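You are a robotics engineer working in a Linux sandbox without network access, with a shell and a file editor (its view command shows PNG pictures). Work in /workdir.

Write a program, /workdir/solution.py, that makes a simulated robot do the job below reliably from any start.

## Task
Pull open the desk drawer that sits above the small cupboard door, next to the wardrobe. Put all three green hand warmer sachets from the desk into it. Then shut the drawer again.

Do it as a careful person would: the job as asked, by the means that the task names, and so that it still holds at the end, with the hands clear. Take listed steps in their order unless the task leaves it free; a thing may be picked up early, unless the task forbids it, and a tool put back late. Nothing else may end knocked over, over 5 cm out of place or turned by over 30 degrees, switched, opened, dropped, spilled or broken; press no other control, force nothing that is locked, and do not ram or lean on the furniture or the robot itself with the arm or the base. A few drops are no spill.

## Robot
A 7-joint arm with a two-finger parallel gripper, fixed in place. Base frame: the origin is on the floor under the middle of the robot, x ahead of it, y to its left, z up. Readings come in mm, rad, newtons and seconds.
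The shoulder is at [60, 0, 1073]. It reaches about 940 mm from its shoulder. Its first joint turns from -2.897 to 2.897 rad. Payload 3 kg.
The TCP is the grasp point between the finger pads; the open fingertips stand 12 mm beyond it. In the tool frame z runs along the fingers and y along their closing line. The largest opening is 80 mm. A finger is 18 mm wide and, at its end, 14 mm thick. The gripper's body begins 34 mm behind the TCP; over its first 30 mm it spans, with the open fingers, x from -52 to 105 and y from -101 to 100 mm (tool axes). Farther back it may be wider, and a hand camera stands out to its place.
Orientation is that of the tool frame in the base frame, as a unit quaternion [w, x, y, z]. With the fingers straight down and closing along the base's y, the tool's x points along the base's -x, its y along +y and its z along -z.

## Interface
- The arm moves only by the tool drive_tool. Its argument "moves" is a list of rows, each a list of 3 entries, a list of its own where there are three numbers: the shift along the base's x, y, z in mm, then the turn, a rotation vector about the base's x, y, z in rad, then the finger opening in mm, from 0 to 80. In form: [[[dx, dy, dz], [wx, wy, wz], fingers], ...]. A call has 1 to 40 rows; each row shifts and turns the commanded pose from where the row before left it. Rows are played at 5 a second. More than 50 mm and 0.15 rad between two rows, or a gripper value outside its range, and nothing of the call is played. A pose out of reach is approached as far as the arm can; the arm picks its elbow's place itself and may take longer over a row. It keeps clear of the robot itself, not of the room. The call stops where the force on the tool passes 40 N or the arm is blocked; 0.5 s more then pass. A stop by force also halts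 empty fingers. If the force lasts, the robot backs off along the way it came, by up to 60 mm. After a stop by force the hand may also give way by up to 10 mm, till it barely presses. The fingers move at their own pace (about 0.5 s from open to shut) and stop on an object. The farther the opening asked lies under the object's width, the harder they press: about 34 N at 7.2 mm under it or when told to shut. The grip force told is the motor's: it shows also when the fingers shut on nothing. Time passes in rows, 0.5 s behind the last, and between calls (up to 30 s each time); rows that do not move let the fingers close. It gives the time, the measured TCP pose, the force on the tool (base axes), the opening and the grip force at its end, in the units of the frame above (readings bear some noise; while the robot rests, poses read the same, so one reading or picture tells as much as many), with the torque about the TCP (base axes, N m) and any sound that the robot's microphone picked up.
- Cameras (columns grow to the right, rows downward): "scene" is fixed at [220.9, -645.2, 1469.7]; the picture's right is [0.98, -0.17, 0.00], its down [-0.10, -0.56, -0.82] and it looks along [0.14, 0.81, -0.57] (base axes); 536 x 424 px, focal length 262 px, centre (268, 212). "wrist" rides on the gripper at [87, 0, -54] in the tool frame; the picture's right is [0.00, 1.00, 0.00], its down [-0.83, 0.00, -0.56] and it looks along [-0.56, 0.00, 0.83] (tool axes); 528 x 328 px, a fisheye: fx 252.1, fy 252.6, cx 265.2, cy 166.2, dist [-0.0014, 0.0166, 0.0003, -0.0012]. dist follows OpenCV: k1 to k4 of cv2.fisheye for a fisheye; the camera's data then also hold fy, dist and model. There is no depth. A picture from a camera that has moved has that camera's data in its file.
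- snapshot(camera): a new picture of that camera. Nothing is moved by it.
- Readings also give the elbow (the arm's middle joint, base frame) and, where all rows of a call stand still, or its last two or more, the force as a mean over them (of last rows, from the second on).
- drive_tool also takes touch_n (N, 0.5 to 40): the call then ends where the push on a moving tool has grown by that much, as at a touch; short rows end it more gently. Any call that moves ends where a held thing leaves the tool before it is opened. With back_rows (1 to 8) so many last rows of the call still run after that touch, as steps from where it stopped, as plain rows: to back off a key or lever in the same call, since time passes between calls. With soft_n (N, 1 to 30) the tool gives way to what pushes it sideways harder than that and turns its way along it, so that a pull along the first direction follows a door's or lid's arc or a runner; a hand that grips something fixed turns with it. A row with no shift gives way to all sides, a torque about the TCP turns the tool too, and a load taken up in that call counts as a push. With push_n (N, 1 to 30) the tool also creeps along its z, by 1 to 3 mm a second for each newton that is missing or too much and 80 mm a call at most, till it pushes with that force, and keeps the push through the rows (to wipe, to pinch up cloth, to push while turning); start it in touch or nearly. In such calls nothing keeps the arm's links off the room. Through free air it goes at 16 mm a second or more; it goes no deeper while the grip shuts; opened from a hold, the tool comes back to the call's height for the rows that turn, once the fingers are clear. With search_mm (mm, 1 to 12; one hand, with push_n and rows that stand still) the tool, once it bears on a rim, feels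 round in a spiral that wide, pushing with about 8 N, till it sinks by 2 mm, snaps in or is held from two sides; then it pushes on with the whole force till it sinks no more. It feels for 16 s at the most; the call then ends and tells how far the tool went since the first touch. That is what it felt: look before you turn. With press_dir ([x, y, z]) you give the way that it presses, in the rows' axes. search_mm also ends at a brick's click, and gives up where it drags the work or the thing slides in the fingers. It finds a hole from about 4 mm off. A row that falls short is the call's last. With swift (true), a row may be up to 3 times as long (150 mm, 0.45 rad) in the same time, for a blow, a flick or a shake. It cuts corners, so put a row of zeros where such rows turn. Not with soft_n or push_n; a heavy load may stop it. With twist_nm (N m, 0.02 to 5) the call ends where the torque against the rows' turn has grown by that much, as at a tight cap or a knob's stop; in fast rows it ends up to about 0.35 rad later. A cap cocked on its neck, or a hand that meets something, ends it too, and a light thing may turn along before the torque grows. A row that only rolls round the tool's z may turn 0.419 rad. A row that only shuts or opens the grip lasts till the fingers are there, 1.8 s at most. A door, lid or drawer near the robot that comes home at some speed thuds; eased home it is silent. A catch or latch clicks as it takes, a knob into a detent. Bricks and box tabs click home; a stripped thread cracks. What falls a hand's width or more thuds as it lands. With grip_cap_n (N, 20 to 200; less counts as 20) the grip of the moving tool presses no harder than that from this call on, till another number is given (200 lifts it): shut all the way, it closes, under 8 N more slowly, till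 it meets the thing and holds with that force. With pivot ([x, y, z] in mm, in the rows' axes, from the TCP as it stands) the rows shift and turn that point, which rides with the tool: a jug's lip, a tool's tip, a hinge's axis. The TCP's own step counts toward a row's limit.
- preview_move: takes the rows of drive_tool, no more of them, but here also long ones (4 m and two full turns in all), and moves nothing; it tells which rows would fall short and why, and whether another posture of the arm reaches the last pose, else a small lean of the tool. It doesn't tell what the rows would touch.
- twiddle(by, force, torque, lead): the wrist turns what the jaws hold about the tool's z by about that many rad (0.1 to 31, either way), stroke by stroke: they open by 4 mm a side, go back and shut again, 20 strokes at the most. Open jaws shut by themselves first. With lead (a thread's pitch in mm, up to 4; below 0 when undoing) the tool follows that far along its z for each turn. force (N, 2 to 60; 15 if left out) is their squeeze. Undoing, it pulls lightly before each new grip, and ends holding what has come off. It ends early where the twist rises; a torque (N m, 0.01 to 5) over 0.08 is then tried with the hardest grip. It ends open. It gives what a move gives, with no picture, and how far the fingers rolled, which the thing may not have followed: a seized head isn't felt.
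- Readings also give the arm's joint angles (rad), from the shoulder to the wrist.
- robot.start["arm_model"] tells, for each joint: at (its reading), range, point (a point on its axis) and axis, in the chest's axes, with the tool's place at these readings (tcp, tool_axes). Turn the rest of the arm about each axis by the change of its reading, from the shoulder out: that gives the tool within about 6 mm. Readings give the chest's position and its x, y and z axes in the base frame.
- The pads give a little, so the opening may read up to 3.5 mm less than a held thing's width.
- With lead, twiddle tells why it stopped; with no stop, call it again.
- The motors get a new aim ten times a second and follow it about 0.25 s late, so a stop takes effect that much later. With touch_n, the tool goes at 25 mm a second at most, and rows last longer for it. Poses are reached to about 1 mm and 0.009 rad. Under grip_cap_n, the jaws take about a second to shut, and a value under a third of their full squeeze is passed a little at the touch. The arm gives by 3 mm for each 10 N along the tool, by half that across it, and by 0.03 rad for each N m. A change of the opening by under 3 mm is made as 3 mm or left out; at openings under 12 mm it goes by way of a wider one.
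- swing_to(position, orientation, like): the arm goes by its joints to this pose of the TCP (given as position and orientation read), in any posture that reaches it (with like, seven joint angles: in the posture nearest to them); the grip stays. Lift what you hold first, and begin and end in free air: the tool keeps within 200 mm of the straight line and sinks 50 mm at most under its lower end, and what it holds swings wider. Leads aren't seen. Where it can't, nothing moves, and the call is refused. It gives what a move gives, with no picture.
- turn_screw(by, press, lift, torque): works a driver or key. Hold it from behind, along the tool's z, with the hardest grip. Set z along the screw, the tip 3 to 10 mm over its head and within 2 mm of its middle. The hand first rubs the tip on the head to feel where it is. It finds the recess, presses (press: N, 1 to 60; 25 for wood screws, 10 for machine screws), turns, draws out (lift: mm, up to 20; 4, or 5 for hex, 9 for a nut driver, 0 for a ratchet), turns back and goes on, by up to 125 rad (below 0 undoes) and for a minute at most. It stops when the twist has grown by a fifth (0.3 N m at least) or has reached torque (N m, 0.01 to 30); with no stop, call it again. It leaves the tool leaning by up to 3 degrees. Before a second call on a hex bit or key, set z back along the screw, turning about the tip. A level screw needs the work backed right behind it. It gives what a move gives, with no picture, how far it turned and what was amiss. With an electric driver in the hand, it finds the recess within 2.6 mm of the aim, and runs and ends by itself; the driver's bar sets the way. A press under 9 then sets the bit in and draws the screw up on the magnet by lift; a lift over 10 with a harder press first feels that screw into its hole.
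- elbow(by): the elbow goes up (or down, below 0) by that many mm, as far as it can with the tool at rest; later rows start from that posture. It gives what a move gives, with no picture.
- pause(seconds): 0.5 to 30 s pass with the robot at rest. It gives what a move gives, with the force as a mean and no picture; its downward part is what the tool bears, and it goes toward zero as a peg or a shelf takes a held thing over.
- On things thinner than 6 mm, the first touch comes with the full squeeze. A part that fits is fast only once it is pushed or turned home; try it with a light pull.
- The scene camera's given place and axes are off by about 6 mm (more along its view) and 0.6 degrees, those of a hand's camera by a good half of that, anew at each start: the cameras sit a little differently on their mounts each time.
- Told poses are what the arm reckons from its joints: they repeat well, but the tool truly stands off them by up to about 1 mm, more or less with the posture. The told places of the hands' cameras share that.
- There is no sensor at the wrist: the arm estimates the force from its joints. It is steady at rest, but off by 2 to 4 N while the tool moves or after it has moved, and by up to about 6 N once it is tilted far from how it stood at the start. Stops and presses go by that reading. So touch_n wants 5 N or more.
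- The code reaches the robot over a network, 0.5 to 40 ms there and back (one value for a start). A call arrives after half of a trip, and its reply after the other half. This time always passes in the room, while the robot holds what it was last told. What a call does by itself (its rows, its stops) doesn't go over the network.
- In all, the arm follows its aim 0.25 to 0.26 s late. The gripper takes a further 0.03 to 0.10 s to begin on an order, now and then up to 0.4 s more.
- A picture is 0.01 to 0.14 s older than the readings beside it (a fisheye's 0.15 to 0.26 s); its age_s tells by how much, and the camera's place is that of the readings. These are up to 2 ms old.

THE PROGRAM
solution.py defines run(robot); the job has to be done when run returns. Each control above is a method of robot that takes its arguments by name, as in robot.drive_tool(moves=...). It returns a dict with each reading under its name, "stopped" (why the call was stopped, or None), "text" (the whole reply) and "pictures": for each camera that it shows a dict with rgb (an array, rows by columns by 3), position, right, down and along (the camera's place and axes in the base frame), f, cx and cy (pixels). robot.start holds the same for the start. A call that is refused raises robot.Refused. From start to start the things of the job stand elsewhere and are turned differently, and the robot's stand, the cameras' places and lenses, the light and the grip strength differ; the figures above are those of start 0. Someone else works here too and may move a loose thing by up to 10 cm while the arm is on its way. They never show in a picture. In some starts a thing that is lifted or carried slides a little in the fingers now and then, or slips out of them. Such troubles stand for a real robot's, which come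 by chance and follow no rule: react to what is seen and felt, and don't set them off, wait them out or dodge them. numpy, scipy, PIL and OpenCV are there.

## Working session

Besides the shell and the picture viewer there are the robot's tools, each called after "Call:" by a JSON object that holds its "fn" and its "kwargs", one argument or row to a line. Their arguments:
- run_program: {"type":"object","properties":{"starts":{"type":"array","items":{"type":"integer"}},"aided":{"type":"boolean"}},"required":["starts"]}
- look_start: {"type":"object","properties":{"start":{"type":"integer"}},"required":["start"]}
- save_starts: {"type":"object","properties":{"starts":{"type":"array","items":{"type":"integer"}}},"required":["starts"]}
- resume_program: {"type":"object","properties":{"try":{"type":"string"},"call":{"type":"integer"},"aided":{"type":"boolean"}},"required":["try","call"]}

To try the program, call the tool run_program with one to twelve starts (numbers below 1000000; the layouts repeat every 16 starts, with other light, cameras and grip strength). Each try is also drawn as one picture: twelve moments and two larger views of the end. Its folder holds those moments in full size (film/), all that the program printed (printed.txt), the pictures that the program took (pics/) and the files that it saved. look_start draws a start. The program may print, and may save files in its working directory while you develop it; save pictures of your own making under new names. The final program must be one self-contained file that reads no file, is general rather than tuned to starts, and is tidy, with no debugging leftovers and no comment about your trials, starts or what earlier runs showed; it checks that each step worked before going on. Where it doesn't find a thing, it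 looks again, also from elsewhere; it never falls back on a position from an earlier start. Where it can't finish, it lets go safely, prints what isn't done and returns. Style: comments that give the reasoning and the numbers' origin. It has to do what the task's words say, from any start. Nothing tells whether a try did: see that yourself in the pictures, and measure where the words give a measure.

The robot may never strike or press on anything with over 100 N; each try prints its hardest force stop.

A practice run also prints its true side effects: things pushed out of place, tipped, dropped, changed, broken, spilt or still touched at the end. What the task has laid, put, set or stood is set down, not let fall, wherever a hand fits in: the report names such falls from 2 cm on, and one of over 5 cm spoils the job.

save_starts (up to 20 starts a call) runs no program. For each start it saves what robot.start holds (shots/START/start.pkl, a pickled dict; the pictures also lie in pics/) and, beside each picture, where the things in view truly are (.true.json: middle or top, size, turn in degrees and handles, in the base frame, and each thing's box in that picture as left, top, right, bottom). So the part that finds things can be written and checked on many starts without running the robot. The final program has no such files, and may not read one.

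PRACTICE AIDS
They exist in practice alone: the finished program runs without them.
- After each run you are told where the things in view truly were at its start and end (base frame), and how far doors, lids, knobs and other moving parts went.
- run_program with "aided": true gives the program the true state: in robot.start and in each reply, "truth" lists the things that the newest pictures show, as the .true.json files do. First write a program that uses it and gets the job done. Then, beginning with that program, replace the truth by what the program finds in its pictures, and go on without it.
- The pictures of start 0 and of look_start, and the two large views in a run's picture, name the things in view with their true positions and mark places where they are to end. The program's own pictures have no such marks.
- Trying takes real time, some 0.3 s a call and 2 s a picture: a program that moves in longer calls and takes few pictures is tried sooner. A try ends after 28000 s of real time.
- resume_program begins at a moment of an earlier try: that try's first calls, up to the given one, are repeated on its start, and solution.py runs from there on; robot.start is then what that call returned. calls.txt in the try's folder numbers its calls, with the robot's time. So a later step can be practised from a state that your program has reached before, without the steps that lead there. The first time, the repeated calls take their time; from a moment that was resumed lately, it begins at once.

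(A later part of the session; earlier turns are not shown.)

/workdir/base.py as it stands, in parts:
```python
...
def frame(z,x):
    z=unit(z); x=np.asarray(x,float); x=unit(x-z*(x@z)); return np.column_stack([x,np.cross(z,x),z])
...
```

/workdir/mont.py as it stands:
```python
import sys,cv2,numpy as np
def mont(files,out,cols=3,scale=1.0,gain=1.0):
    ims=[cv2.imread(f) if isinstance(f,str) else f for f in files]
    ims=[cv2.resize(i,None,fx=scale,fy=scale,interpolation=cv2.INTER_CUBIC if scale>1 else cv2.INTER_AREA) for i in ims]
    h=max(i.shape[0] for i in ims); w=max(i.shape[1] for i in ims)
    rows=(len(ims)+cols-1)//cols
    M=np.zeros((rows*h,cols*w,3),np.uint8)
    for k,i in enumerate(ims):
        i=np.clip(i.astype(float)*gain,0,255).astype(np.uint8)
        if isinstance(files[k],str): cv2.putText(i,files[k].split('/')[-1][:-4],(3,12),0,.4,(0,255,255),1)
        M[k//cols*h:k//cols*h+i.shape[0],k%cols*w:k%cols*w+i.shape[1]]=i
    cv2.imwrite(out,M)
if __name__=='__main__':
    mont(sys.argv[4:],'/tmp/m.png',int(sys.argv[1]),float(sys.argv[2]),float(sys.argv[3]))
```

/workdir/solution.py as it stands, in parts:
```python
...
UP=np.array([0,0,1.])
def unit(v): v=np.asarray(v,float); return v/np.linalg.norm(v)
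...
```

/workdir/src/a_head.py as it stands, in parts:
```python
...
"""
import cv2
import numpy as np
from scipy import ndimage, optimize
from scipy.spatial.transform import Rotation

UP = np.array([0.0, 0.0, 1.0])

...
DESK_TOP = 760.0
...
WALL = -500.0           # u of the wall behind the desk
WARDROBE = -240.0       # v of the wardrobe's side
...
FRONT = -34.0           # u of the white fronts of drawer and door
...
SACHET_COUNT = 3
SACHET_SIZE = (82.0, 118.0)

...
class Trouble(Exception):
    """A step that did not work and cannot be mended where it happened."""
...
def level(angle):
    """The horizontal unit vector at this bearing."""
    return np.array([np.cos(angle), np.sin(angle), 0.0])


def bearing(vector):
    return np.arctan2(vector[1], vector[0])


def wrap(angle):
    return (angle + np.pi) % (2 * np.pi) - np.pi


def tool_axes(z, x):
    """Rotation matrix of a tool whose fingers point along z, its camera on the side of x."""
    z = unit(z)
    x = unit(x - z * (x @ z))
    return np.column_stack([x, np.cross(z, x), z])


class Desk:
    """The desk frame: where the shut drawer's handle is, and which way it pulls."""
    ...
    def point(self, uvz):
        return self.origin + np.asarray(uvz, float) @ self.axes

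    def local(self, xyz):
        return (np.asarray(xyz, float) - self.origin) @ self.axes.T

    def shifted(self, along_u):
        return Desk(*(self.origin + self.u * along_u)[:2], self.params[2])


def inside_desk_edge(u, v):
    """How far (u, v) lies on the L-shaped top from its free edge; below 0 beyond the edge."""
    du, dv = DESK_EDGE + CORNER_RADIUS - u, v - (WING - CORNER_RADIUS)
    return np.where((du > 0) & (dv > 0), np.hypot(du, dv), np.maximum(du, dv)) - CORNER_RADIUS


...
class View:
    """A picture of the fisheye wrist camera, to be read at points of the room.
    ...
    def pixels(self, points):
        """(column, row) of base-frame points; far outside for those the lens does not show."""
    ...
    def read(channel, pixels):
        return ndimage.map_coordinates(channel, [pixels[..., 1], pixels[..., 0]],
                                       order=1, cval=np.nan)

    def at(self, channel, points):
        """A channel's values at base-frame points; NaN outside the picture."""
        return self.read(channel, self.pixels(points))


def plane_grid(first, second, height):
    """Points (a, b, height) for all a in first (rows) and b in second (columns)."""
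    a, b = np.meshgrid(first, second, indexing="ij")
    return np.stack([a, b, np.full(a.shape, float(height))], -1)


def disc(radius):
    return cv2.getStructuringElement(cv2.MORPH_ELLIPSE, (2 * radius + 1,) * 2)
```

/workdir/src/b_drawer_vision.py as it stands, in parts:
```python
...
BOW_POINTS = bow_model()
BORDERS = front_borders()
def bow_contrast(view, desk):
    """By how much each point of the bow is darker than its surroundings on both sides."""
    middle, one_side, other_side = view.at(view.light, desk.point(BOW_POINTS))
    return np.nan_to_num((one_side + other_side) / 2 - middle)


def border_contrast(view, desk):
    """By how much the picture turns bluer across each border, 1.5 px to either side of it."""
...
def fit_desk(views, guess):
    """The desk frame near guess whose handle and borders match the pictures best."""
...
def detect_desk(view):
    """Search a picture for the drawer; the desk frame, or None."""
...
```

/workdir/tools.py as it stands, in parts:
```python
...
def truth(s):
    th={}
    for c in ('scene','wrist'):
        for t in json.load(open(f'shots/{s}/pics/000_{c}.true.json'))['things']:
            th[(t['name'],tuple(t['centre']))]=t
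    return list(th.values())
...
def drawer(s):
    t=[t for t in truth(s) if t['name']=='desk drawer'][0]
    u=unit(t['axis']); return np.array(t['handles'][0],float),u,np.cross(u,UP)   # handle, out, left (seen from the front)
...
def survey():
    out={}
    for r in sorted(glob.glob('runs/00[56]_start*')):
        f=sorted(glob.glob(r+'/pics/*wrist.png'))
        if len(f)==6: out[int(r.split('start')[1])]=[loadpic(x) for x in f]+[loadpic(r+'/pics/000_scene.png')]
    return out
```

```bash
cd /workdir; cat > t3.py <<'E'
import tools as T, time
from mont import mont
exec(open('src/a_head.py').read()+open('src/b_drawer_vision.py').read())
S=T.survey(); ims=[]
for s,k in ((16,1),(16,3),(18,0),(18,1),(21,1),(29,0),(25,0),(21,4)):
    h,u,v=T.drawer(s%16); view=View(S[s][k]); desk=fit_desk([view],Desk(h[0],h[1],bearing(u)))
    door = [(FRONT, v, z) for v in range(-120, 121, 20) for z in range(260, 501, 10)]
    dl = view.at(view.light, desk.point(door))
    upright = [(u, v, z) for u in (-30, -15, 0) for v in (172, 180, 188) for z in (280, 335, 390)]
    ul = view.at(view.light, desk.point(upright)); w=np.nanmedian(dl)
    print(s,k,np.round(desk.params-[h[0],h[1],bearing(u)],3),np.quantile(bow_contrast(view, desk), 0.2).round(2),border_contrast(view, desk).mean().round(3),np.isfinite(dl).mean(),w-np.nanquantile(dl,.02),w-np.nanmin(ul))
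    im=np.clip(S[s][k]['rgb'][...,::-1]*1.5,0,255).astype(np.uint8).copy()
    for P,c in ((door[::3],(0,255,0)),(upright,(0,0,255)),(BOW_POINTS[0],(0,255,255)),(BORDERS[0],(255,0,0))):
        for q in view.pixels(desk.point(P)): cv2.circle(im,tuple(np.rint(q).astype(int)),0,c,-1)
    c=view.pixels(desk.point((0,0,560))).astype(int); x=np.clip(c[0]-100,0,328); y=np.clip(c[1]-80,0,168)
    ims.append(im[y:y+160,x:x+200])
mont(ims,'/tmp/m.png',4,1.8)
E
python3 t3.py
```

```text
16 1 [10.319 11.292  0.032] 1.07 0.104 1.0 0.17403936 1.5171809
16 3 [ 5.437e+00 -4.156e+00 -4.000e-03] 1.23 0.159 1.0 0.13437366 1.7109187
18 0 [ 0.913 -2.453  0.   ] -0.01 0.012 1.0 0.10663319 0.7175095
18 1 [-0.549  0.114 -0.007] 1.29 0.066 1.0 1.1647499 2.1388998
21 1 [-5.461 -2.241 -0.011] 1.09 0.05 1.0 0.9898777 1.3780205
29 0 [-0.423  4.114 -0.008] 1.42 0.058 1.0 1.4667542 1.7839177
25 0 [ 1.1699e+01  7.8410e+00 -1.0000e-03] 0.0 0.058 0.38461538461538464 0.18341255 1.9309568
21 4 [-3.923e+00 -6.940e-01 -1.000e-03] 1.13 0.047 1.0 1.174572 1.5838182
```

View /tmp/m.png

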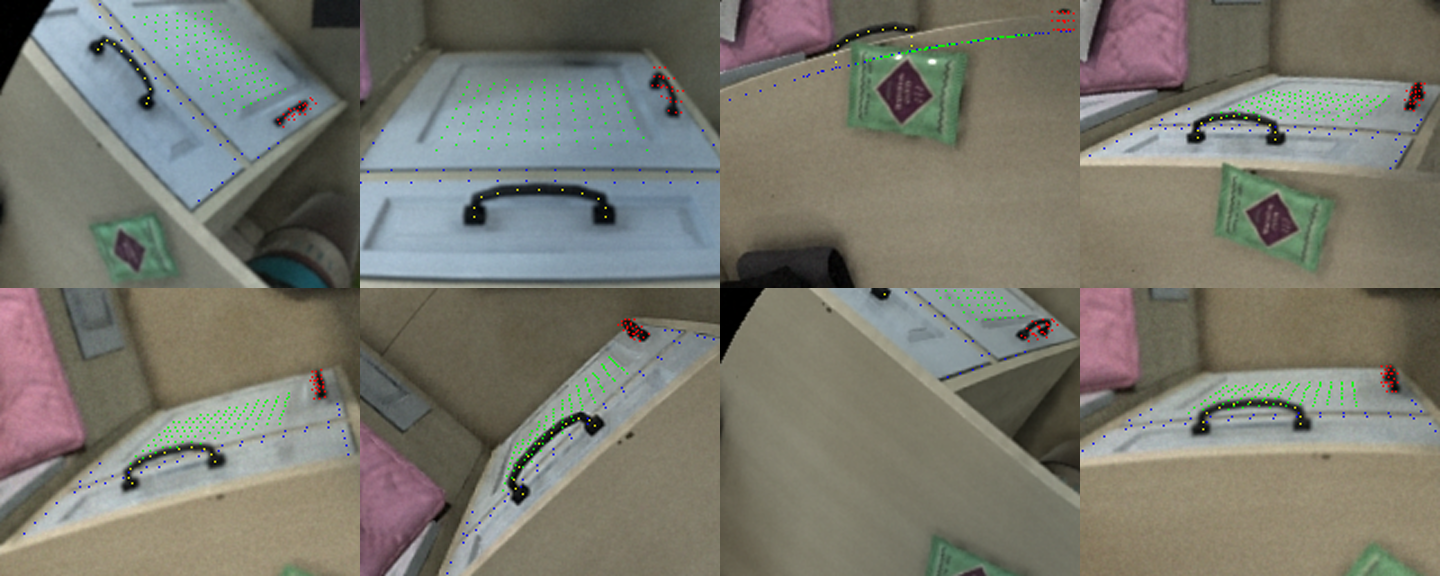

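```bash
cd /workdir; python3 - <<'E'
s=open('src/b_drawer_vision.py').read()
a=s.index("    door = [(FRONT, v, z) for v in range(-120"); b=s.index("    upright = [")
s=s[:a]+'''    door = view.pixels(desk.point([(FRONT, v, z) for v in range(-120, 121, 20)
                                   for z in range(200, 501, 10)]))
    # Seen steeply, the drawer's own handle hangs in front of the door.
    bow = view.pixels(desk.point(BOW_POINTS[0]))
    bow_step = np.linalg.norm(np.diff(bow, axis=0), axis=1).max()
    uncovered = np.linalg.norm(door[:, None] - bow, axis=2).min(1) > bow_step
    door_light = view.read(view.light, door[uncovered])
    door_light = door_light[np.isfinite(door_light)]
    if len(door_light) < len(door) / 3:
        return False
'''+s[b:]
open('src/b_drawer_vision.py','w').write(s)
E
cat > src/c_sachet_vision.py <<'E'
# ---------------------------------------------------------------- finding sachets

def hidden_by_hand(view, pixels):
    """Pixels that show the hand itself, with a margin for the camera's seat and any opening."""
    row, off_centre = pixels[..., 1] - view.data["cy"], np.abs(pixels[..., 0] - view.data["cx"])
    return (row > 128) | ((row > 52) & (off_centre > 40) & (off_centre < 100 + 1.2 * (row - 25)))


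class Sachet:
    """A sachet as seen from above, in the desk frame."""

    def __init__(self, outline, whole):
        centre, sides, angle = cv2.minAreaRect(outline.astype(np.float32))
        self.outline = cv2.convexHull(outline.astype(np.float32))
        self.centre = np.array(centre)
        angle = np.radians(angle) + (np.pi / 2 if sides[1] > sides[0] else 0)
        self.lengthwise = level(angle)[:2]
        self.whole = whole  # False where the picture's border or a finger cuts it

    def depth(self, place):
        """How far a place lies inside the outline."""
        return cv2.pointPolygonTest(self.outline, (float(place[0]), float(place[1])), True)


class DeskView:
    """What one picture shows on the desk top: the sachets, and dark things to keep clear of."""

    CELL = 2.0
    GRID = plane_grid(np.arange(WALL, 400, CELL), np.arange(WARDROBE, 1100, CELL), DESK_TOP + 3)

    def __init__(self, view, desk):
        self.view, self.desk = view, desk
        pixels = view.pixels(desk.point(self.GRID))
        light, green = view.read(view.light, pixels), view.read(view.greenness, pixels)
        self.seen = np.isfinite(light) & ~hidden_by_hand(view, pixels)
        inside = inside_desk_edge(self.GRID[..., 0], self.GRID[..., 1])
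        top = self.seen & (inside > 15)
        self.sachets, self.dark = [], np.zeros(view.light.shape, np.float32)
        if top.sum() < 2000:
            return
        # Bare wood is the commonest thing on the top, so it sets the medians.
        wood_light, wood_green = np.median(light[top]), np.median(green[top])
        self.sachets = self.find_sachets(np.nan_to_num(green - wood_green), inside)
        self.dark = self.find_dark(wood_light, wood_green)

    def find_sachets(self, green, inside):
        # The film is about 0.35 greener than the wood, the purple diamond 0.5 less green.
        # A sachet may overhang the edge; the green basket seen beyond it is far below.
        film = (green > GREEN) & (inside > -8)
        film = cv2.morphologyEx(film.astype(np.uint8), cv2.MORPH_OPEN, disc(1))
        blobs = ndimage.binary_fill_holes(cv2.morphologyEx(film, cv2.MORPH_CLOSE, disc(3)))
        labels, count = ndimage.label(blobs)
        unseen = cv2.dilate((~self.seen).astype(np.uint8), disc(2)) > 0
        sachet_cells = SACHET_SIZE[0] * SACHET_SIZE[1] / self.CELL ** 2
        sachets = []
        for label in range(1, count + 1):
            blob = labels == label
            if blob.sum() < 0.12 * sachet_cells or inside[blob].max() < 15:
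                continue
            places = self.GRID[blob][:, :2]
            parts = [places]
            if blob.sum() > 1.45 * sachet_cells:  # sachets that touch: share out by diamonds
                marks, n = ndimage.label(ndimage.binary_opening(blob & (green < -0.1), disc(3)))
                middles = np.array([self.GRID[marks == k + 1][:, :2].mean(0) for k in range(n)])
                if n > 1:
                    nearest = np.linalg.norm(places[:, None] - middles, axis=2).argmin(1)
                    parts = [places[nearest == k] for k in range(n)]
            sachets += [Sachet(part, not unseen[blob].any()) for part in parts]
        return sachets

    def find_dark(self, wood_light, wood_green):
        """Picture mask of the other things on the desk, which are all dark; shadows are lighter."""
        view = self.view
        film = (view.greenness > wood_green + GREEN).astype(np.uint8)
        sachets = ndimage.binary_fill_holes(cv2.morphologyEx(film, cv2.MORPH_CLOSE, disc(3)))
        purple = cv2.dilate((view.greenness < wood_green - 0.25).astype(np.uint8), disc(2))
        dark = ((view.light < wood_light - 0.6) & ~sachets & (purple == 0)).astype(np.uint8)
        dark = cv2.morphologyEx(dark, cv2.MORPH_OPEN, disc(2))
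        return cv2.morphologyEx(dark, cv2.MORPH_CLOSE, disc(4)).astype(np.float32)

    def darkness(self, points):
        """1 for base-frame points seen against a dark thing, 0 against free desk, else NaN."""
        pixels = self.view.pixels(points)
        return np.where(hidden_by_hand(self.view, pixels), np.nan, View.read(self.dark, pixels))


E
sed -i 's/^SACHET_SIZE = (82.0, 118.0)/SACHET_SIZE = (82.0, 118.0)\nGREEN = 0.15            # log-greenness over that of the wood from which a pixel counts as film/' src/a_head.py
cat > t4.py <<'E'
import tools as T, time
from mont import mont
exec(''.join(open('src/'+f).read() for f in ('a_head.py','b_drawer_vision.py','c_sachet_vision.py')))
S=T.survey(); ims=[]
for s,P in S.items():
    desk=detect_desk(View(P[3])); print(s,[detect_desk(View(p)) is not None for p in P[:5]],end=' ')
    tr=[(desk.local(t['centre'])[:2],t['yaw']) for t in T.truth(s%16) if 'sachet' in t['name']]
    for k in (4,5):
        dv=DeskView(View(P[k]),desk); out=[]
        for x in dv.sachets:
            c,y=min(tr,key=lambda t:np.linalg.norm(t[0]-x.centre))
            a=np.degrees(bearing(x.lengthwise@desk.axes[:2]))-y-90
            out.append('%.0f/%.0f%s'%(np.linalg.norm(c-x.centre),(a+90)%180-90,'' if x.whole else '*'))
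        print(out,end=' ')
        im=np.clip(P[k]['rgb'][...,::-1]*1.4,0,255).astype(np.uint8).copy()
        im[dv.dark>0,2]=140
        g=np.stack(np.meshgrid(np.arange(528),np.arange(328)),-1); im[hidden_by_hand(dv.view,g),0]//=2
        for x in dv.sachets: cv2.polylines(im,[np.rint(dv.view.pixels(desk.point(np.c_[x.outline[:,0],np.full(len(x.outline),763)]))).astype(np.int32)],True,(0,255,255))
        ims.append(im)
    print()
mont(ims,'/tmp/m.png',5,.6)
E
python3 t4.py
```

```text
16 [True, True, True, True, True] ['50/41*', '32/-88', '9/0', '41/-88'] ['38/81*', '9/0', '3/-0'] 
18 [False, True, True, True, True] ['5/-1*', '31/-89', '1/1'] ['33/-83*', '34/83*', '1/0', '2/0'] 
21 [True, True, True, True, True] ['29/-89*', '3/0', '50/46', '26/-89'] ['29/89', '25/-90', '0/0', '42/85'] 
22 [True, True, True, True, True] ['9/-0*', '31/-89', '26/-89', '2/-0'] ['1/0*', '1/1', '6/0'] 
25 [False, True, True, True, True] ['28/-89', '29/88', '33/-90', '7/0'] ['9/1*', '10/-0', '8/0'] 
26 [True, True, True, True, True] ['4/-1*', '3/-1*', '6/-1'] ['35/89*', '28/88*', '30/-89', '33/89', '5/-1'] 
27 [True, True, True, True, True] ['38/83', '31/-87', '5/0', '32/89', '30/-87'] ['5/1', '9/-0', '7/-1'] 
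17 [True, True, True, True, True] ['8/-1*', '3/0', '4/1'] ['11/-0*', '34/-90', '6/-1', '31/89'] 
19 [True, True, True, True, True] ['6/1*', '3/-0', '1/-0'] ['34/-87*', '2/-1', '27/-88', '36/89'] 
29 [True, True, True, True, True] ['34/84*', '23/-89', '4/-0'] ['39/1*', '3/0', '8/-0'] 
```

View /tmp/m.png

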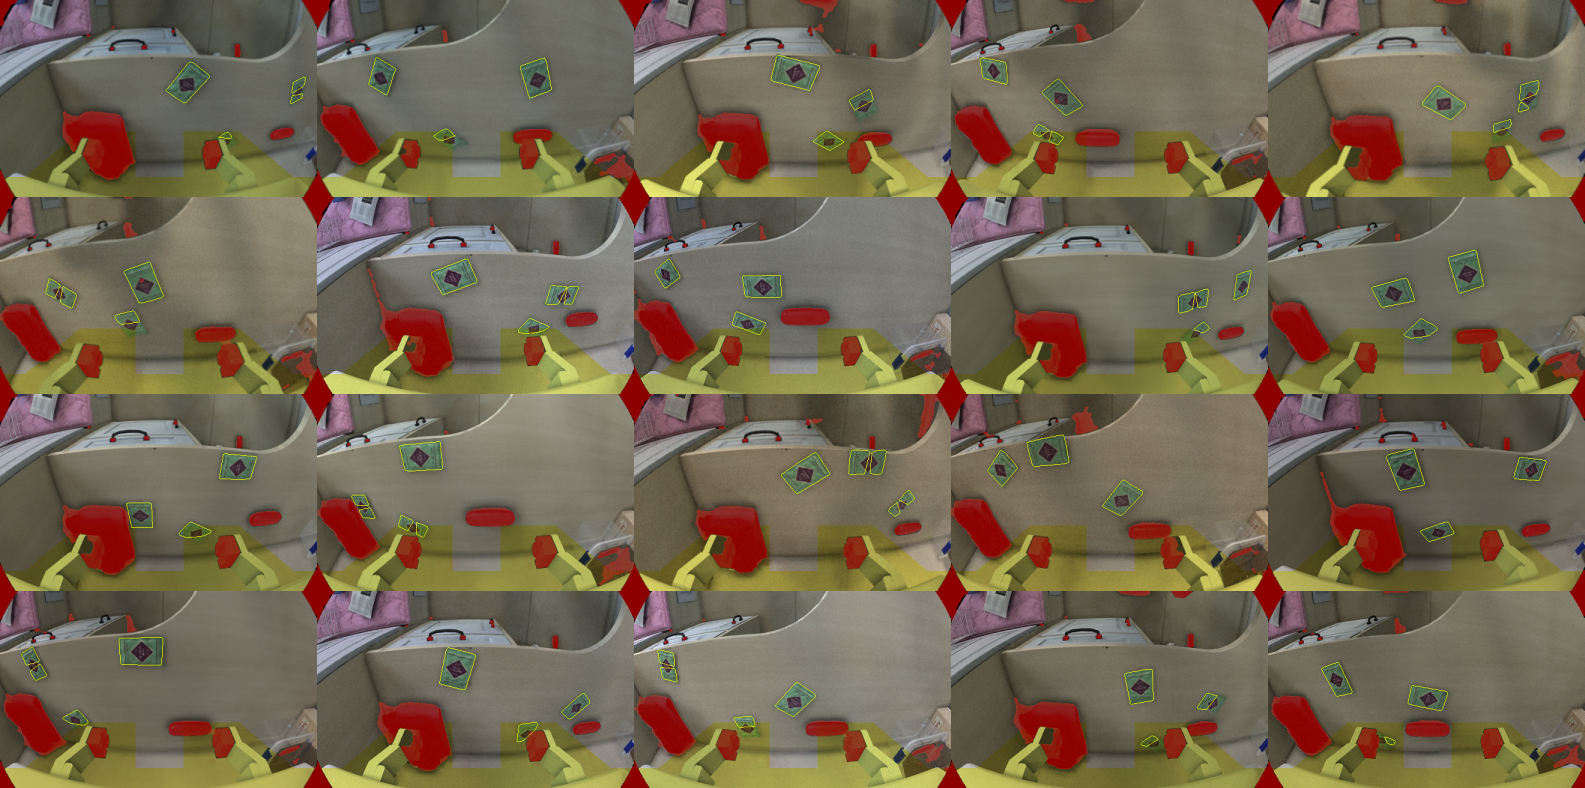

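```bash
cd /workdir; python3 - <<'E'
s=open('src/c_sachet_vision.py').read()
s=s.replace('''        blobs = ndimage.binary_fill_holes(cv2.morphologyEx(film, cv2.MORPH_CLOSE, disc(3)))
        labels''','''        # The diamond nearly cuts the green in two; it counts where it lies between green.
        diamonds = (green < -0.08) & (cv2.morphologyEx(film, cv2.MORPH_CLOSE, disc(20)) > 0)
        blobs = cv2.morphologyEx(film | diamonds, cv2.MORPH_CLOSE, disc(4))
        blobs = ndimage.binary_fill_holes(blobs)
        labels''')
s=s.replace("blob.sum() < 0.12 * sachet_cells","film[blob].sum() < 0.08 * sachet_cells")
open('src/c_sachet_vision.py','w').write(s)
E
python3 t4.py
cat > src/d_arm.py <<'E'
# ---------------------------------------------------------------- moving

# A hand that points about downward is described by a stance: (TCP, roll, tilt).
# Roll is the last joint's angle with the elbow up: 0 has the camera on the robot's side, -pi on
# the far side. Tilt leans the fingers toward the camera's side.
ROLL_RANGE = (-3.3, 1.75)   # the joint's range, less 0.35 rad for an elbow that is not quite up


def roll_for(position, heading):
    """The roll that puts the camera at this bearing from the TCP."""
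    middle = np.mean(ROLL_RANGE)
    return wrap(bearing(position - SHOULDER) - heading - np.pi - middle) + middle


def leaning(heading, tilt):
    side = level(heading)
    return tool_axes(-UP * np.cos(tilt) + side * np.sin(tilt), side)


def stance_axes(position, roll, tilt):
    return leaning(bearing(position - SHOULDER) - np.pi - roll, tilt)


def stretch(position, axes):
    """Distance from shoulder to wrist for a tool pose; the straight arm spans 719 mm."""
    # By the arm's model the last two axes cross 207 mm behind the TCP, 88 mm from the wrist.
    crossing = position - 207 * axes[:, 2] - SHOULDER
    along = crossing @ axes[:, 2]
    return np.hypot(along, np.linalg.norm(crossing - along * axes[:, 2]) - 88)


class Arm:
    """Moves in absolute poses, on top of the robot's relative rows."""

    def __init__(self, robot):
        self.robot = robot
        self.opening = 80.0
        self.note(robot.start)

    def note(self, reply):
        w, x, y, z = reply["orientation"]
        self.reply = reply
        self.position = np.array(reply["position"], float)
        self.axes = Rotation.from_quat([x, y, z, w]).as_matrix()
        self.force = np.array(reply["wrist_force"], float)
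        self.gap = reply["finger_gap"]
        return reply["stopped"]

    def look(self):
        self.robot.pause(seconds=0.5)  # the picture is up to 0.26 s older than the camera's place
        return View(self.robot.snapshot(camera="wrist")["pictures"]["wrist"])

    def play(self, rows, **options):
        """Play rows; why the robot stopped, or None."""
        for first in range(0, len(rows), 40):
            stopped = self.note(self.robot.drive_tool(moves=rows[first:first + 40], **options))
            log(self, len(rows), options)
            if stopped:
                return stopped
        return None

    def rows_through(self, poses, step, turn=0.12):
        rows, position, axes = [], self.position, self.axes
        for next_position, next_axes in poses:
            shift = next_position - position
            twist = Rotation.from_matrix(next_axes @ axes.T).as_rotvec()
            n = int(np.ceil(max(np.linalg.norm(shift) / step, np.linalg.norm(twist) / turn, 1)))
            rows += [[(shift / n).tolist(), (twist / n).tolist(), self.opening]] * n
            position, axes = next_position, next_axes
        return rows

    def line(self, position, axes=None, step=40.0, **options):
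        """Go straight, by step mm a row; why the robot stopped, or None."""
        axes = self.axes if axes is None else axes
        return self.play(self.rows_through([(position, axes)], step), **options)

    def go(self, position, axes=None, step=40.0):
        """Go straight through free air."""
        self.arrived(self.line(position, axes, step), position)

    def arrived(self, stopped, position):
        miss = np.linalg.norm(self.position - position)
        if stopped or miss > 10:
            raise Trouble(f"a move ended {miss:.0f} mm short ({stopped or 'out of reach'})")

    def stance(self):
        side = np.cross(UP, self.axes[:, 1])
        tilt = np.arctan2(self.axes[:, 2] @ unit(side), -self.axes[2, 2])
        return self.position, roll_for(self.position, bearing(side)), tilt

    def glide(self, *stances, step=40.0):
        """Go through stances, rolling the way that the last joint allows; why stopped, or None."""
        poses, now = [], self.stance()
        for goal in stances:
            swing = wrap(bearing(goal[0] - SHOULDER) - bearing(now[0] - SHOULDER))
            turn = abs(swing - (goal[1] - now[1])) + abs(goal[2] - now[2])
            n = int(np.ceil(max(np.linalg.norm(goal[0] - now[0]) / step, turn / 0.12, 1)))
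            for part in np.arange(1, n + 1) / n:
                position, roll, tilt = (a + (b - a) * part for a, b in zip(now, goal))
                poses.append((position, stance_axes(position, roll, tilt)))
            now = goal
        return self.play(self.rows_through(poses, step + 5, turn=0.14))

    def visit(self, *stances):
        """Glide through free air."""
        self.arrived(self.glide(*stances), stances[-1][0])

    def grip(self, opening, rows=1, **options):
        self.opening = float(opening)
        return self.play([[[0, 0, 0], [0, 0, 0], self.opening]] * rows, **options)

    def square_up(self):
        """Bring back the plain elbow-up posture, for which rolls and reaches are reckoned.

        The hand has to point down and have 200 mm of free air around it.
        """
        position, roll, _ = self.stance()
        plain = [bearing(position - SHOULDER), 0.0, 0.0, 2.3, 0.0, 1.0, roll]
        drift = np.abs(np.array(self.reply["joint angles"]) - plain)[[0, 2, 4, 6]].max()
        if drift > 0.35:
            self.arrived(self.note(self.robot.swing_to(
                position=position.tolist(), orientation=self.reply["orientation"],
                like=[float(angle) for angle in plain])), position)
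            log(self, 'swing', {})


E
cat > src/e_job.py <<'E'
# ---------------------------------------------------------------- the job

WANTED_TRAVEL = 260.0
# The hand needs its own length between the desk's edge and the drawer's front wall.
HAND_TRAVEL = HAND_BACK + HAND_CAMERA_SIDE + DESK_EDGE - BOX_FRONT
PINCH_OPENING = 54.0    # both fingertips then stand on the sachet, even across its short side
HOVER = 110.0           # height of the last look at a sachet, above the pinch
CRUISE_Z = 960.0        # an empty hand clears the clothes on the desk (top at 871) by 75 mm


def free_travel(desk):
    """How far the drawer can come out before its front meets the robot's mounting plate."""
    outline = plane_grid(np.linspace(*PLATE[0], 120), np.linspace(*PLATE[1], 120), 0)
    u, v, _ = desk.local(outline.reshape(-1, 3)).T
    return np.min(u[np.abs(v) < FRONT_HALF + 3], initial=np.inf) - FRONT


def hand_underside():
    """Tool-frame points on the low parts of the hand, 10 mm outside its outline."""
    body = [(x, y, -HAND_BEGINS) for x in np.linspace(-HAND_BACK - 10, HAND_BACK + 10, 7)
            for y in np.linspace(-HAND_HALF - 10, HAND_HALF + 10, 11)]
    camera = [(x, y, -HAND_BEGINS) for x in (80, 100, HAND_CAMERA_SIDE + 10) for y in (-35, 0, 35)]
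    fingers = [(x, side * (PINCH_OPENING / 2 + out), z) for x in (-15, 0, 15) for side in (-1, 1)
               for out, z in ((0, FINGERTIP), (20, FINGERTIP), (35, -15))]
    return np.array(body + camera + fingers)


HAND_UNDERSIDE = hand_underside()


class Pinch:
    """A way to pinch a sachet: where between the fingertips, and how the hand stands."""

    def __init__(self, desk, place, heading, tilt):
        self.place, self.heading, self.tilt = place, heading, tilt
        self.axes = leaning(heading, tilt)
        # The TCP when the fingertips' lower edge (9 mm off their middle) is on the sachet.
        lowest = FINGERTIP * self.axes[:, 2] - 9 * np.sign(tilt) * self.axes[:, 0]
        self.position = desk.point([*place, DESK_TOP + 3]) - FINGERTIP * self.axes[:, 2]
        self.position[2] = DESK_TOP + 3 - lowest[2]
        self.roll = roll_for(self.position, heading)

    def raised(self, height):
        return self.position + UP * height, self.roll, self.tilt


class Job:
    def __init__(self, robot):
        self.arm = Arm(robot)
        self.desk = None
        self.travel = 0.0       # how far the drawer stands open
        self.sight_bias = 0.0   # the camera's error along u when it sights the handle
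        self.opened = self.shut = False
        self.stowed = 0
        self.desk_views = []    # newest first

    def upright(self, u, v, z, tilt=0.0):
        """The stance at a desk-frame point with the camera on the room's side."""
        position = self.desk.point([u, v, z])
        return position, roll_for(position, bearing(self.desk.u)), tilt

    # ------------------------------------------------------------ finding the drawer

    def find_desk(self):
        arm = self.arm

        def turn_to(angle):
            # Drawn in to 300 mm from the first axis, the hand can circle before the room is known.
            now = bearing(arm.position - SHOULDER)
            arm.visit(*[(SHOULDER + 300 * level(a), 0.0, 0.0)
                        for a in np.linspace(now, angle, 2 + int(abs(angle - now) / 0.3))])

        for angle in (bearing(arm.position - SHOULDER), 0.0, -0.8, 0.8, -1.6, 1.6):
            turn_to(angle)
            self.desk = detect_desk(arm.look())
            if self.desk is None:
                continue
            # From afar the camera's own error makes up to 15 mm; look again from close in front.
            turn_to(bearing(self.desk.point([110, 0, 0]) - SHOULDER))
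            for u, v, z in ((110, 0, 900), (130, -40, 940), (100, 40, 980)):
                arm.visit(self.upright(u, v, z))
                near = detect_desk(arm.look())
                if near is not None and np.linalg.norm(near.origin - self.desk.origin) < 40:
                    self.desk = near
                    return
        self.desk = None
        raise Trouble("the drawer was not found")

    # ------------------------------------------------------------ the drawer

    def handle_axes(self):
        """The hand's attitude on the handle, its jaws above and below the bar.

        The body reaches 100 mm above the jaws, so it only clears the desk when nearly level
        (10 degrees down). Coming 35 degrees from the right keeps the wrist away from the
        robot's plate and within its joints' ranges; the camera is on the left.
        """
        pitch, slant = np.radians([10, 35])
        ahead = -self.desk.u * np.cos(pitch) - UP * np.sin(pitch)
        return tool_axes(ahead * np.cos(slant) + self.desk.v * np.sin(slant), self.desk.v)

    def beside_handle(self, z):
        """A point of the shaft in which the hand sinks and rises between drawer and plate."""
        return self.desk.point([self.travel + 50, -80, z])

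    def sight_handle(self):
        """From above the handle, read how far the drawer stands open; None if it is not seen."""
        self.arm.go(self.beside_handle(790), self.handle_axes())
        view = self.arm.look()

        def contrast(out, aside):
            desk = self.desk
            return bow_contrast(view, Desk(*desk.point([out, aside, 0])[:2], desk.params[2]))

        out, aside = max(((out, aside) for out in np.arange(-20, self.travel + 40, 2.0)
                          for aside in np.arange(-12, 13, 3.0)),
                         key=lambda place: contrast(*place).mean())
        out = max(out + np.arange(-2, 2.1, 0.25), key=lambda o: contrast(o, aside).mean())
        print('sight', out, aside, self.sight_bias, np.quantile(contrast(out, aside), 0.2))
        return out - self.sight_bias if np.quantile(contrast(out, aside), 0.2) > 0.3 else None

    def turn_to_handle(self):
        self.arm.visit(self.upright(110, -40, CRUISE_Z))
        self.arm.opening = 50.0
        self.arm.go(self.beside_handle(900), self.handle_axes())

    def leave_handle(self):
        self.arm.go(self.beside_handle(900), self.handle_axes())
        position, roll, tilt = self.upright(90, -20, CRUISE_Z)
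        self.arm.go(position, stance_axes(position, roll, tilt))
        self.arm.visit(self.upright(20, 150, 1080))
        self.arm.square_up()

    def feel_front(self):
        """Touch the shut drawer's front and correct the desk frame's depth by it."""
        arm, desk = self.arm, self.desk
        touching = -11.0  # the TCP's u as the upper open fingertip meets the front, by its shape
        arm.go(desk.point([12, 0, HANDLE_Z]), self.handle_axes(), step=25)
        for force in (7, 10):  # a false alarm of the force estimate stops too early
            stopped = arm.line(desk.point([touching - 14, 0, HANDLE_Z]), step=4, touch_n=force)
            error = desk.local(arm.position)[0] - touching
            if stopped and abs(error) < 11:
                self.desk = desk.shifted(error)
                return error
        raise Trouble("the drawer's front is not where it was seen")

    def take_handle(self):
        """Close on the bar, which lies 4 mm behind the TCP to leave some grip in hand."""
        self.arm.go(self.desk.point([self.travel - 4, 0, HANDLE_Z]), self.handle_axes(), step=20)
        self.arm.grip(0)
        return 7 < self.arm.gap < 15  # the bar is 11 mm thick

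    def release_handle(self):
        self.arm.grip(50)
        self.arm.go(self.beside_handle(HANDLE_Z + 5), self.handle_axes(), step=20)

    def slide(self, distance):
        """Draw the held drawer out (or push it in) with a gentle start and end."""
        part = 0.5 - 0.5 * np.cos(np.linspace(0, np.pi, 5 + int(abs(distance) / 14)))
        rows = [[(self.desk.u * step).tolist(), [0, 0, 0], 0.0]
                for step in np.diff(part) * distance]
        # Giving way sideways makes up for the degree or so by which the runners may be misjudged.
        return self.arm.play(rows, soft_n=12)

    def open_drawer(self):
        arm = self.arm
        room = free_travel(self.desk)
        # Stay 25 mm off the plate where that leaves the hand 10 mm to either side, else 12 mm.
        goal = min(WANTED_TRAVEL, max(room - 25, min(HAND_TRAVEL + 20, room - 12)))
        print('room', room, 'goal', goal)
        self.turn_to_handle()
        seen = self.sight_handle()
        if seen is None:
            raise Trouble("the handle is not in sight")
        arm.go(self.beside_handle(HANDLE_Z + 5))
        self.sight_bias = seen - self.feel_front()
        for _ in range(3):
            if self.take_handle():
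                held_at = self.desk.local(arm.position)[0]
                self.slide(goal - self.travel)
                self.travel += self.desk.local(arm.position)[0] - held_at
            self.release_handle()
            self.check_travel()
            if self.travel > goal - 6:
                break
            arm.go(self.beside_handle(HANDLE_Z + 5))
        self.leave_handle()
        self.opened = self.travel > HAND_TRAVEL + 8
        if not self.opened:
            raise Trouble(f"the drawer came out by only {self.travel:.0f} mm")

    def check_travel(self):
        """Sight the handle. The arm's own reading is finer, so it stands unless the bar slipped."""
        seen = self.sight_handle()
        if seen is not None and abs(seen - self.travel) > 3:
            self.travel = max(seen, 0.0)
        return seen is not None

    def shut_drawer(self):
        arm = self.arm
        self.turn_to_handle()
        self.check_travel()
        for force in (12, 22, 30):  # a catch may want up to 25 N
            arm.go(self.beside_handle(HANDLE_Z + 5))
            if self.take_handle():
                home = self.desk.local(arm.position)[0] - self.travel
                if self.travel > 12:
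                    self.slide(10 - self.travel)
                # Ease it home until the stop is felt; the aim lies 6 mm beyond that.
                rest = self.desk.local(arm.position)[0] - home
                arm.line(arm.position - self.desk.u * (rest + 6), step=2, touch_n=force)
                self.travel = max(self.desk.local(arm.position)[0] - home, 0.0)
            self.release_handle()
            self.shut = self.check_travel() and self.travel < 2
            if self.shut:
                break
        self.leave_handle()

    # ------------------------------------------------------------ the sachets

    def look_at_desk(self):
        self.desk_views.insert(0, DeskView(self.arm.look(), self.desk))
        return self.desk_views[0].sachets

    def next_sachet(self):
        """Search the desk from right to left; the nearest sachet of the first view with any."""
        self.arm.opening = 80.0
        for u, v, z in ((10, 150, 1110), (10, 480, 1110), (-100, 330, 1040), (120, 600, 1110)):
            stance = self.upright(u, v, z, tilt=-0.15)
            if stretch(stance[0], stance_axes(*stance)) > 690:
                continue
            self.arm.visit(stance)
            sachets = self.look_at_desk()
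            print('survey', [(s.centre.round(), s.whole) for s in sachets])
            if sachets:
                return min(sachets, key=lambda s: (not s.whole, np.linalg.norm(s.centre)))
        return None

    def in_the_way(self, points):
        """Which base-frame points lie in front of a dark thing, by the newest picture of each."""
        dark = np.full(points.shape[:-1], np.nan)
        for view in self.desk_views[:4]:
            dark = np.where(np.isnan(dark), view.darkness(points), dark)
        u, v, _ = np.moveaxis(self.desk.local(points), -1, 0)
        return (dark > 0.5) & (inside_desk_edge(u, v) > 10)

    def plan_pinch(self, sachet, current=None):
        """The most comfortable pinch that is in reach and clear of walls and other things."""
        desk = self.desk
        across = bearing(sachet.lengthwise @ desk.axes[:2])
        first = across if current is None else current.heading
        options = []
        for heading in first + np.radians(np.arange(0, 360, 15)):
            side = desk.axes[:2] @ level(heading)
            jaw = np.array([-side[1], side[0]])
            # Off the middle, the longer end is to lie under the camera, where the drawer has room.
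            for back, aside in [(b, a) for b in (8, 20, 32, 44, -8) for a in (0, -12, 12)]:
                place = sachet.centre - back * side + aside * jaw
                tips = [place + way * (PINCH_OPENING / 2 + 3) * jaw for way in (-1, 1)]
                footing = min(sachet.depth(tip) for tip in tips)
                if sachet.depth(place) < 8 or inside_desk_edge(*np.array(tips).T).min() < 12:
                    continue
                # Leaning over the camera is not possible; the other way the body's heel stays
                # 10 mm off the desk up to 36 degrees.
                for tilt in np.radians([0, 12, 24, 30, 36]):
                    pinch = Pinch(desk, place, heading, tilt)
                    span = max(stretch(pinch.position + UP * h, pinch.axes) for h in (0, HOVER))
                    if span > 708 or not ROLL_RANGE[0] < pinch.roll < ROLL_RANGE[1]:
                        continue
                    cost = (1.5 * np.sin(heading - across) ** 2 + 3 * tilt + 0.25 * abs(pinch.roll)
                            + (np.hypot(back - 8, aside) / 18) ** 2 + 0.4 * max(8 - footing, 0)
                            + 0.06 * max(span - 675, 0))
                    if current is not None and (heading, tilt) != (current.heading, current.tilt):
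                        cost += 1.5
                    options.append((cost, pinch))
        if not options:
            return None
        points = np.array([p.position + HAND_UNDERSIDE @ p.axes.T for _, p in options])
        u, v, _ = np.moveaxis(desk.local(points), -1, 0)
        walled = ((u < WALL + 15) | (v < WARDROBE + 15)).any(1)
        costs = np.array([c for c, _ in options]) + 0.6 * self.in_the_way(points).sum(1)
        best = np.argmin(np.where(walled, np.inf, costs))
        p = options[best][1]
        print('plan', sachet.centre.round(), p.place.round(), 'roll %.2f tilt %.2f cost %.1f %.1f stretch %.0f' % (p.roll, p.tilt, options[best][0], costs[best], stretch(p.position, p.axes)))
        return None if walled[best] else options[best][1]

    def hover_over(self, sachet):
        """Go over a sachet and look until plan and picture agree; someone may have moved it."""
        arm = self.arm
        pinch = self.plan_pinch(sachet)
        arm.opening = PINCH_OPENING
        for _ in range(5):
            if pinch is None:
                return None
            goal = pinch.raised(HOVER)
            if np.linalg.norm(goal[0] - arm.position) > 40 or abs(goal[1] - arm.stance()[1]) > 0.3:
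                # Cross at cruising height; the last stretch is straight down.
                arm.visit((np.append(arm.position[:2], max(arm.position[2], CRUISE_Z)),
                           *arm.stance()[1:]),
                          (np.append(goal[0][:2], CRUISE_Z), *goal[1:]), goal)
            else:
                arm.visit(goal)
            near = [s for s in self.look_at_desk() if np.linalg.norm(s.centre - sachet.centre) < 150]
            if not near:
                return None
            sachet = min(near, key=lambda s: np.linalg.norm(s.centre - sachet.centre))
            hovered, pinch = pinch, self.plan_pinch(sachet, pinch)
            if (pinch is not None and (pinch.heading, pinch.tilt) == (hovered.heading, hovered.tilt)
                    and np.linalg.norm(pinch.place - hovered.place) < 20):
                pinch.hang = max(np.linalg.norm(sachet.outline[:, 0] - pinch.place, axis=1))
                return pinch
        return None

    def holds_sachet(self):
        """Whether green film shows right at the shut fingertips."""
        view = self.arm.look()
        near_tips = [(x, y, FINGERTIP) for x in np.arange(14, 31, 2) for y in np.arange(-12, 13, 2)]
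        colour = view.at(view.greenness, self.arm.position + np.array(near_tips) @ self.arm.axes.T)
        share = np.mean(np.abs(colour - np.median(view.greenness)) > GREEN)
        print('holds', share, self.arm.gap)
        return share > 0.15 and self.arm.gap > 0.5

    def pick(self, pinch):
        """The sachet is wider than the jaws but soft: press on it and gather up a fold."""
        arm = self.arm
        arm.go(pinch.position + UP * 22, pinch.axes, step=25)
        unloaded = arm.force[2]  # the force estimate is off by a few newtons
        arm.line(pinch.position - UP * 8, pinch.axes, step=4, touch_n=6)
        if arm.position[2] < pinch.position[2] + 8:  # else something other than a sachet was met
            press = {"push_n": float(np.clip(8 + unloaded, 4, 14)), "press_dir": [0, 0, -1]}
            arm.grip(PINCH_OPENING, rows=3, **press)
            arm.grip(0, rows=3, **press)
            arm.line(arm.position + UP * 20, step=7)
        # High enough for the lowest corner to pass over the glasses case (40 mm).
        arm.line(pinch.position + UP * (pinch.hang + 40), pinch.axes, step=20)
        return self.holds_sachet()

    def stow(self, slot):
        """Carry the held sachet into the drawer and lay it on the floor; False if it got away."""
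        arm, desk = self.arm, self.desk
        # Midway between the desk's edge behind the hand and the drawer's wall before its camera.
        u = (DESK_EDGE + HAND_BACK + self.travel + BOX_FRONT - HAND_CAMERA_SIDE) / 2
        from_u, from_v, z = desk.local(arm.position)
        z = max(z, 880)
        # The way leads over the desk and then over the drawer, never over the open floor.
        lane = -130.0
        position, roll, _ = arm.stance()
        way = [(desk.point([lane, from_v, z]), roll, 0.0), self.upright(lane, 80, z),
               self.upright(u, slot, z)]
        if arm.glide(*way, step=30):
            return False
        arm.arrived(None, way[-1][0])
        if not self.holds_sachet():
            return False
        axes = leaning(bearing(desk.u), 0.0)
        if arm.line(desk.point([u, slot, 790]), axes, step=25):
            return False
        # Down until the fingertips are 6 mm off the floor or rest on what lies there.
        arm.line(desk.point([u, slot, BOX_FLOOR + FINGERTIP + 6]), axes, step=5, touch_n=8)
        self.arm.look()
        arm.grip(PINCH_OPENING, rows=3)
        self.arm.look()
        arm.go(desk.point([u, slot, 680]), axes, step=12)
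        arm.go(desk.point([u, slot, 860]), axes, step=30)
        self.arm.look()
        return True

    def fill_drawer(self):
        slots = (-45.0, 45.0, 0.0)
        for _ in range(12):
            if self.stowed == SACHET_COUNT:
                break
            sachet = self.next_sachet()
            if sachet is None:
                break
            pinch = self.hover_over(sachet)
            if pinch is not None and self.pick(pinch) and self.stow(slots[self.stowed]):
                self.stowed += 1
            self.arm.grip(80)
            self.arm.go(np.append(self.arm.position[:2], CRUISE_Z))


def log(arm, n, options):
    o = arm.reply
    print('  t%.1f' % o['t'], n, options or '', 'p', JOB.desk.local(arm.position).round(1) if JOB.desk else arm.position, 'F', (JOB.desk.axes @ arm.force).round(1) if JOB.desk else '', 'g', arm.gap, 'q', np.round(o['joint angles'], 2), (o['stopped'] or '')[:110], [l for l in o['text'].split('\n') if 'sound' in l or 'hear' in l] or '')


def run(robot):
    global JOB
    np.set_printoptions(suppress=True, linewidth=200)
    job = JOB = Job(robot)
    job.find_desk()
    print('desk', job.desk.params)
    job.open_drawer()
    job.fill_drawer()
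    job.shut_drawer()
    print('DONE', job.opened, job.stowed, job.shut)
E
cat > build.sh <<'E'
#!/bin/bash
cd /workdir; cat src/[a-e]_*.py > solution.py
python3 - <<'P'
import re
s=open('/workdir/solution.py').read()
s=s.replace("def log(arm, n, options):","def log(arm, n, options):")
# development build: the log goes to a file
s=s.replace("import cv2\n","import cv2\nimport builtins\ndef print(*a):\n    with open('log.txt','a') as f: builtins.print(*a,file=f)\n    if str(a[0]).startswith(('DONE','Not','NOT')): builtins.print(*a)\n",1)
open('/workdir/solution.py','w').write(s)
P
python3 -c "import runpy; runpy.run_path('/workdir/solution.py')"
E
chmod +x build.sh; ./build.sh
```

```text
16 [True, True, True, True, True] ['50/41*', '21/1', '9/0'] ['7/1*', '9/0', '3/-0'] 
18 [False, True, True, True, True] ['5/-1*', '4/-0', '1/1'] ['2/1*', '1/0', '2/0'] 
21 [True, True, True, True, True] ['6/1*', '3/0', '10/0'] ['3/-1*', '8/0', '0/0'] 
22 [True, True, True, True, True] ['9/-0*', '7/1', '2/-0'] ['1/0*', '1/1', '6/0'] 
25 [False, True, True, True, True] ['3/-5*', '9/-1', '7/0'] ['9/1*', '10/-0', '8/0'] 
26 [True, True, True, True, True] ['4/-1*', '3/-1*', '6/-1'] ['4/-0*', '1/-1', '5/-1'] 
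27 [True, True, True, True, True] ['9/0', '5/0', '5/-0'] ['5/1', '9/-0', '7/-1'] 
17 [True, True, True, True, True] ['8/-1*', '3/0', '4/1'] ['11/-0*', '11/-1', '6/-1'] 
19 [True, True, True, True, True] ['6/1*', '3/-0', '1/-0'] ['7/-2*', '2/-1', '4/1'] 
29 [True, True, True, True, True] ['8/-0*', '3/-0', '4/-0'] ['30/-4*', '3/0', '8/-0'] 
```

Call:
{"fn": "run_program", "kwargs": {
  "starts": [5]
}}

```text
start 5: the program ran to its end; ended at 210 s after 135 calls; force stops 0; side effects: none; picture: runs/007_start5/film.png
truly, at the start (base frame, mm): desk drawer middle [603.0, -251.0, 622.0], slid to 0.0 (shut 0.0, open 360.0); hand warmer sachet middle [558.0, -100.0, 763.0], turned 144.0 degrees; hand warmer sachet middle [531.0, 187.0, 763.0], turned -72.0 degrees; hand warmer sachet middle [688.0, 132.0, 763.0], turned 109.0 degrees
truly, at the end (base frame, mm): desk drawer middle [603.0, -251.0, 622.0], slid to -0.0 (shut 0.0, open 360.0)
truly, parts that move: desk drawer slides from 0 (shut) to 360 (open) mm: 0 at the start, 0 to 237.9 on the way, -0 at the end; desk cupboard door turns from 0 (shut) to 88 (open) degrees: 0 at the start, 0 to 0 on the way, 0 at the end
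DONE True 3 True
```

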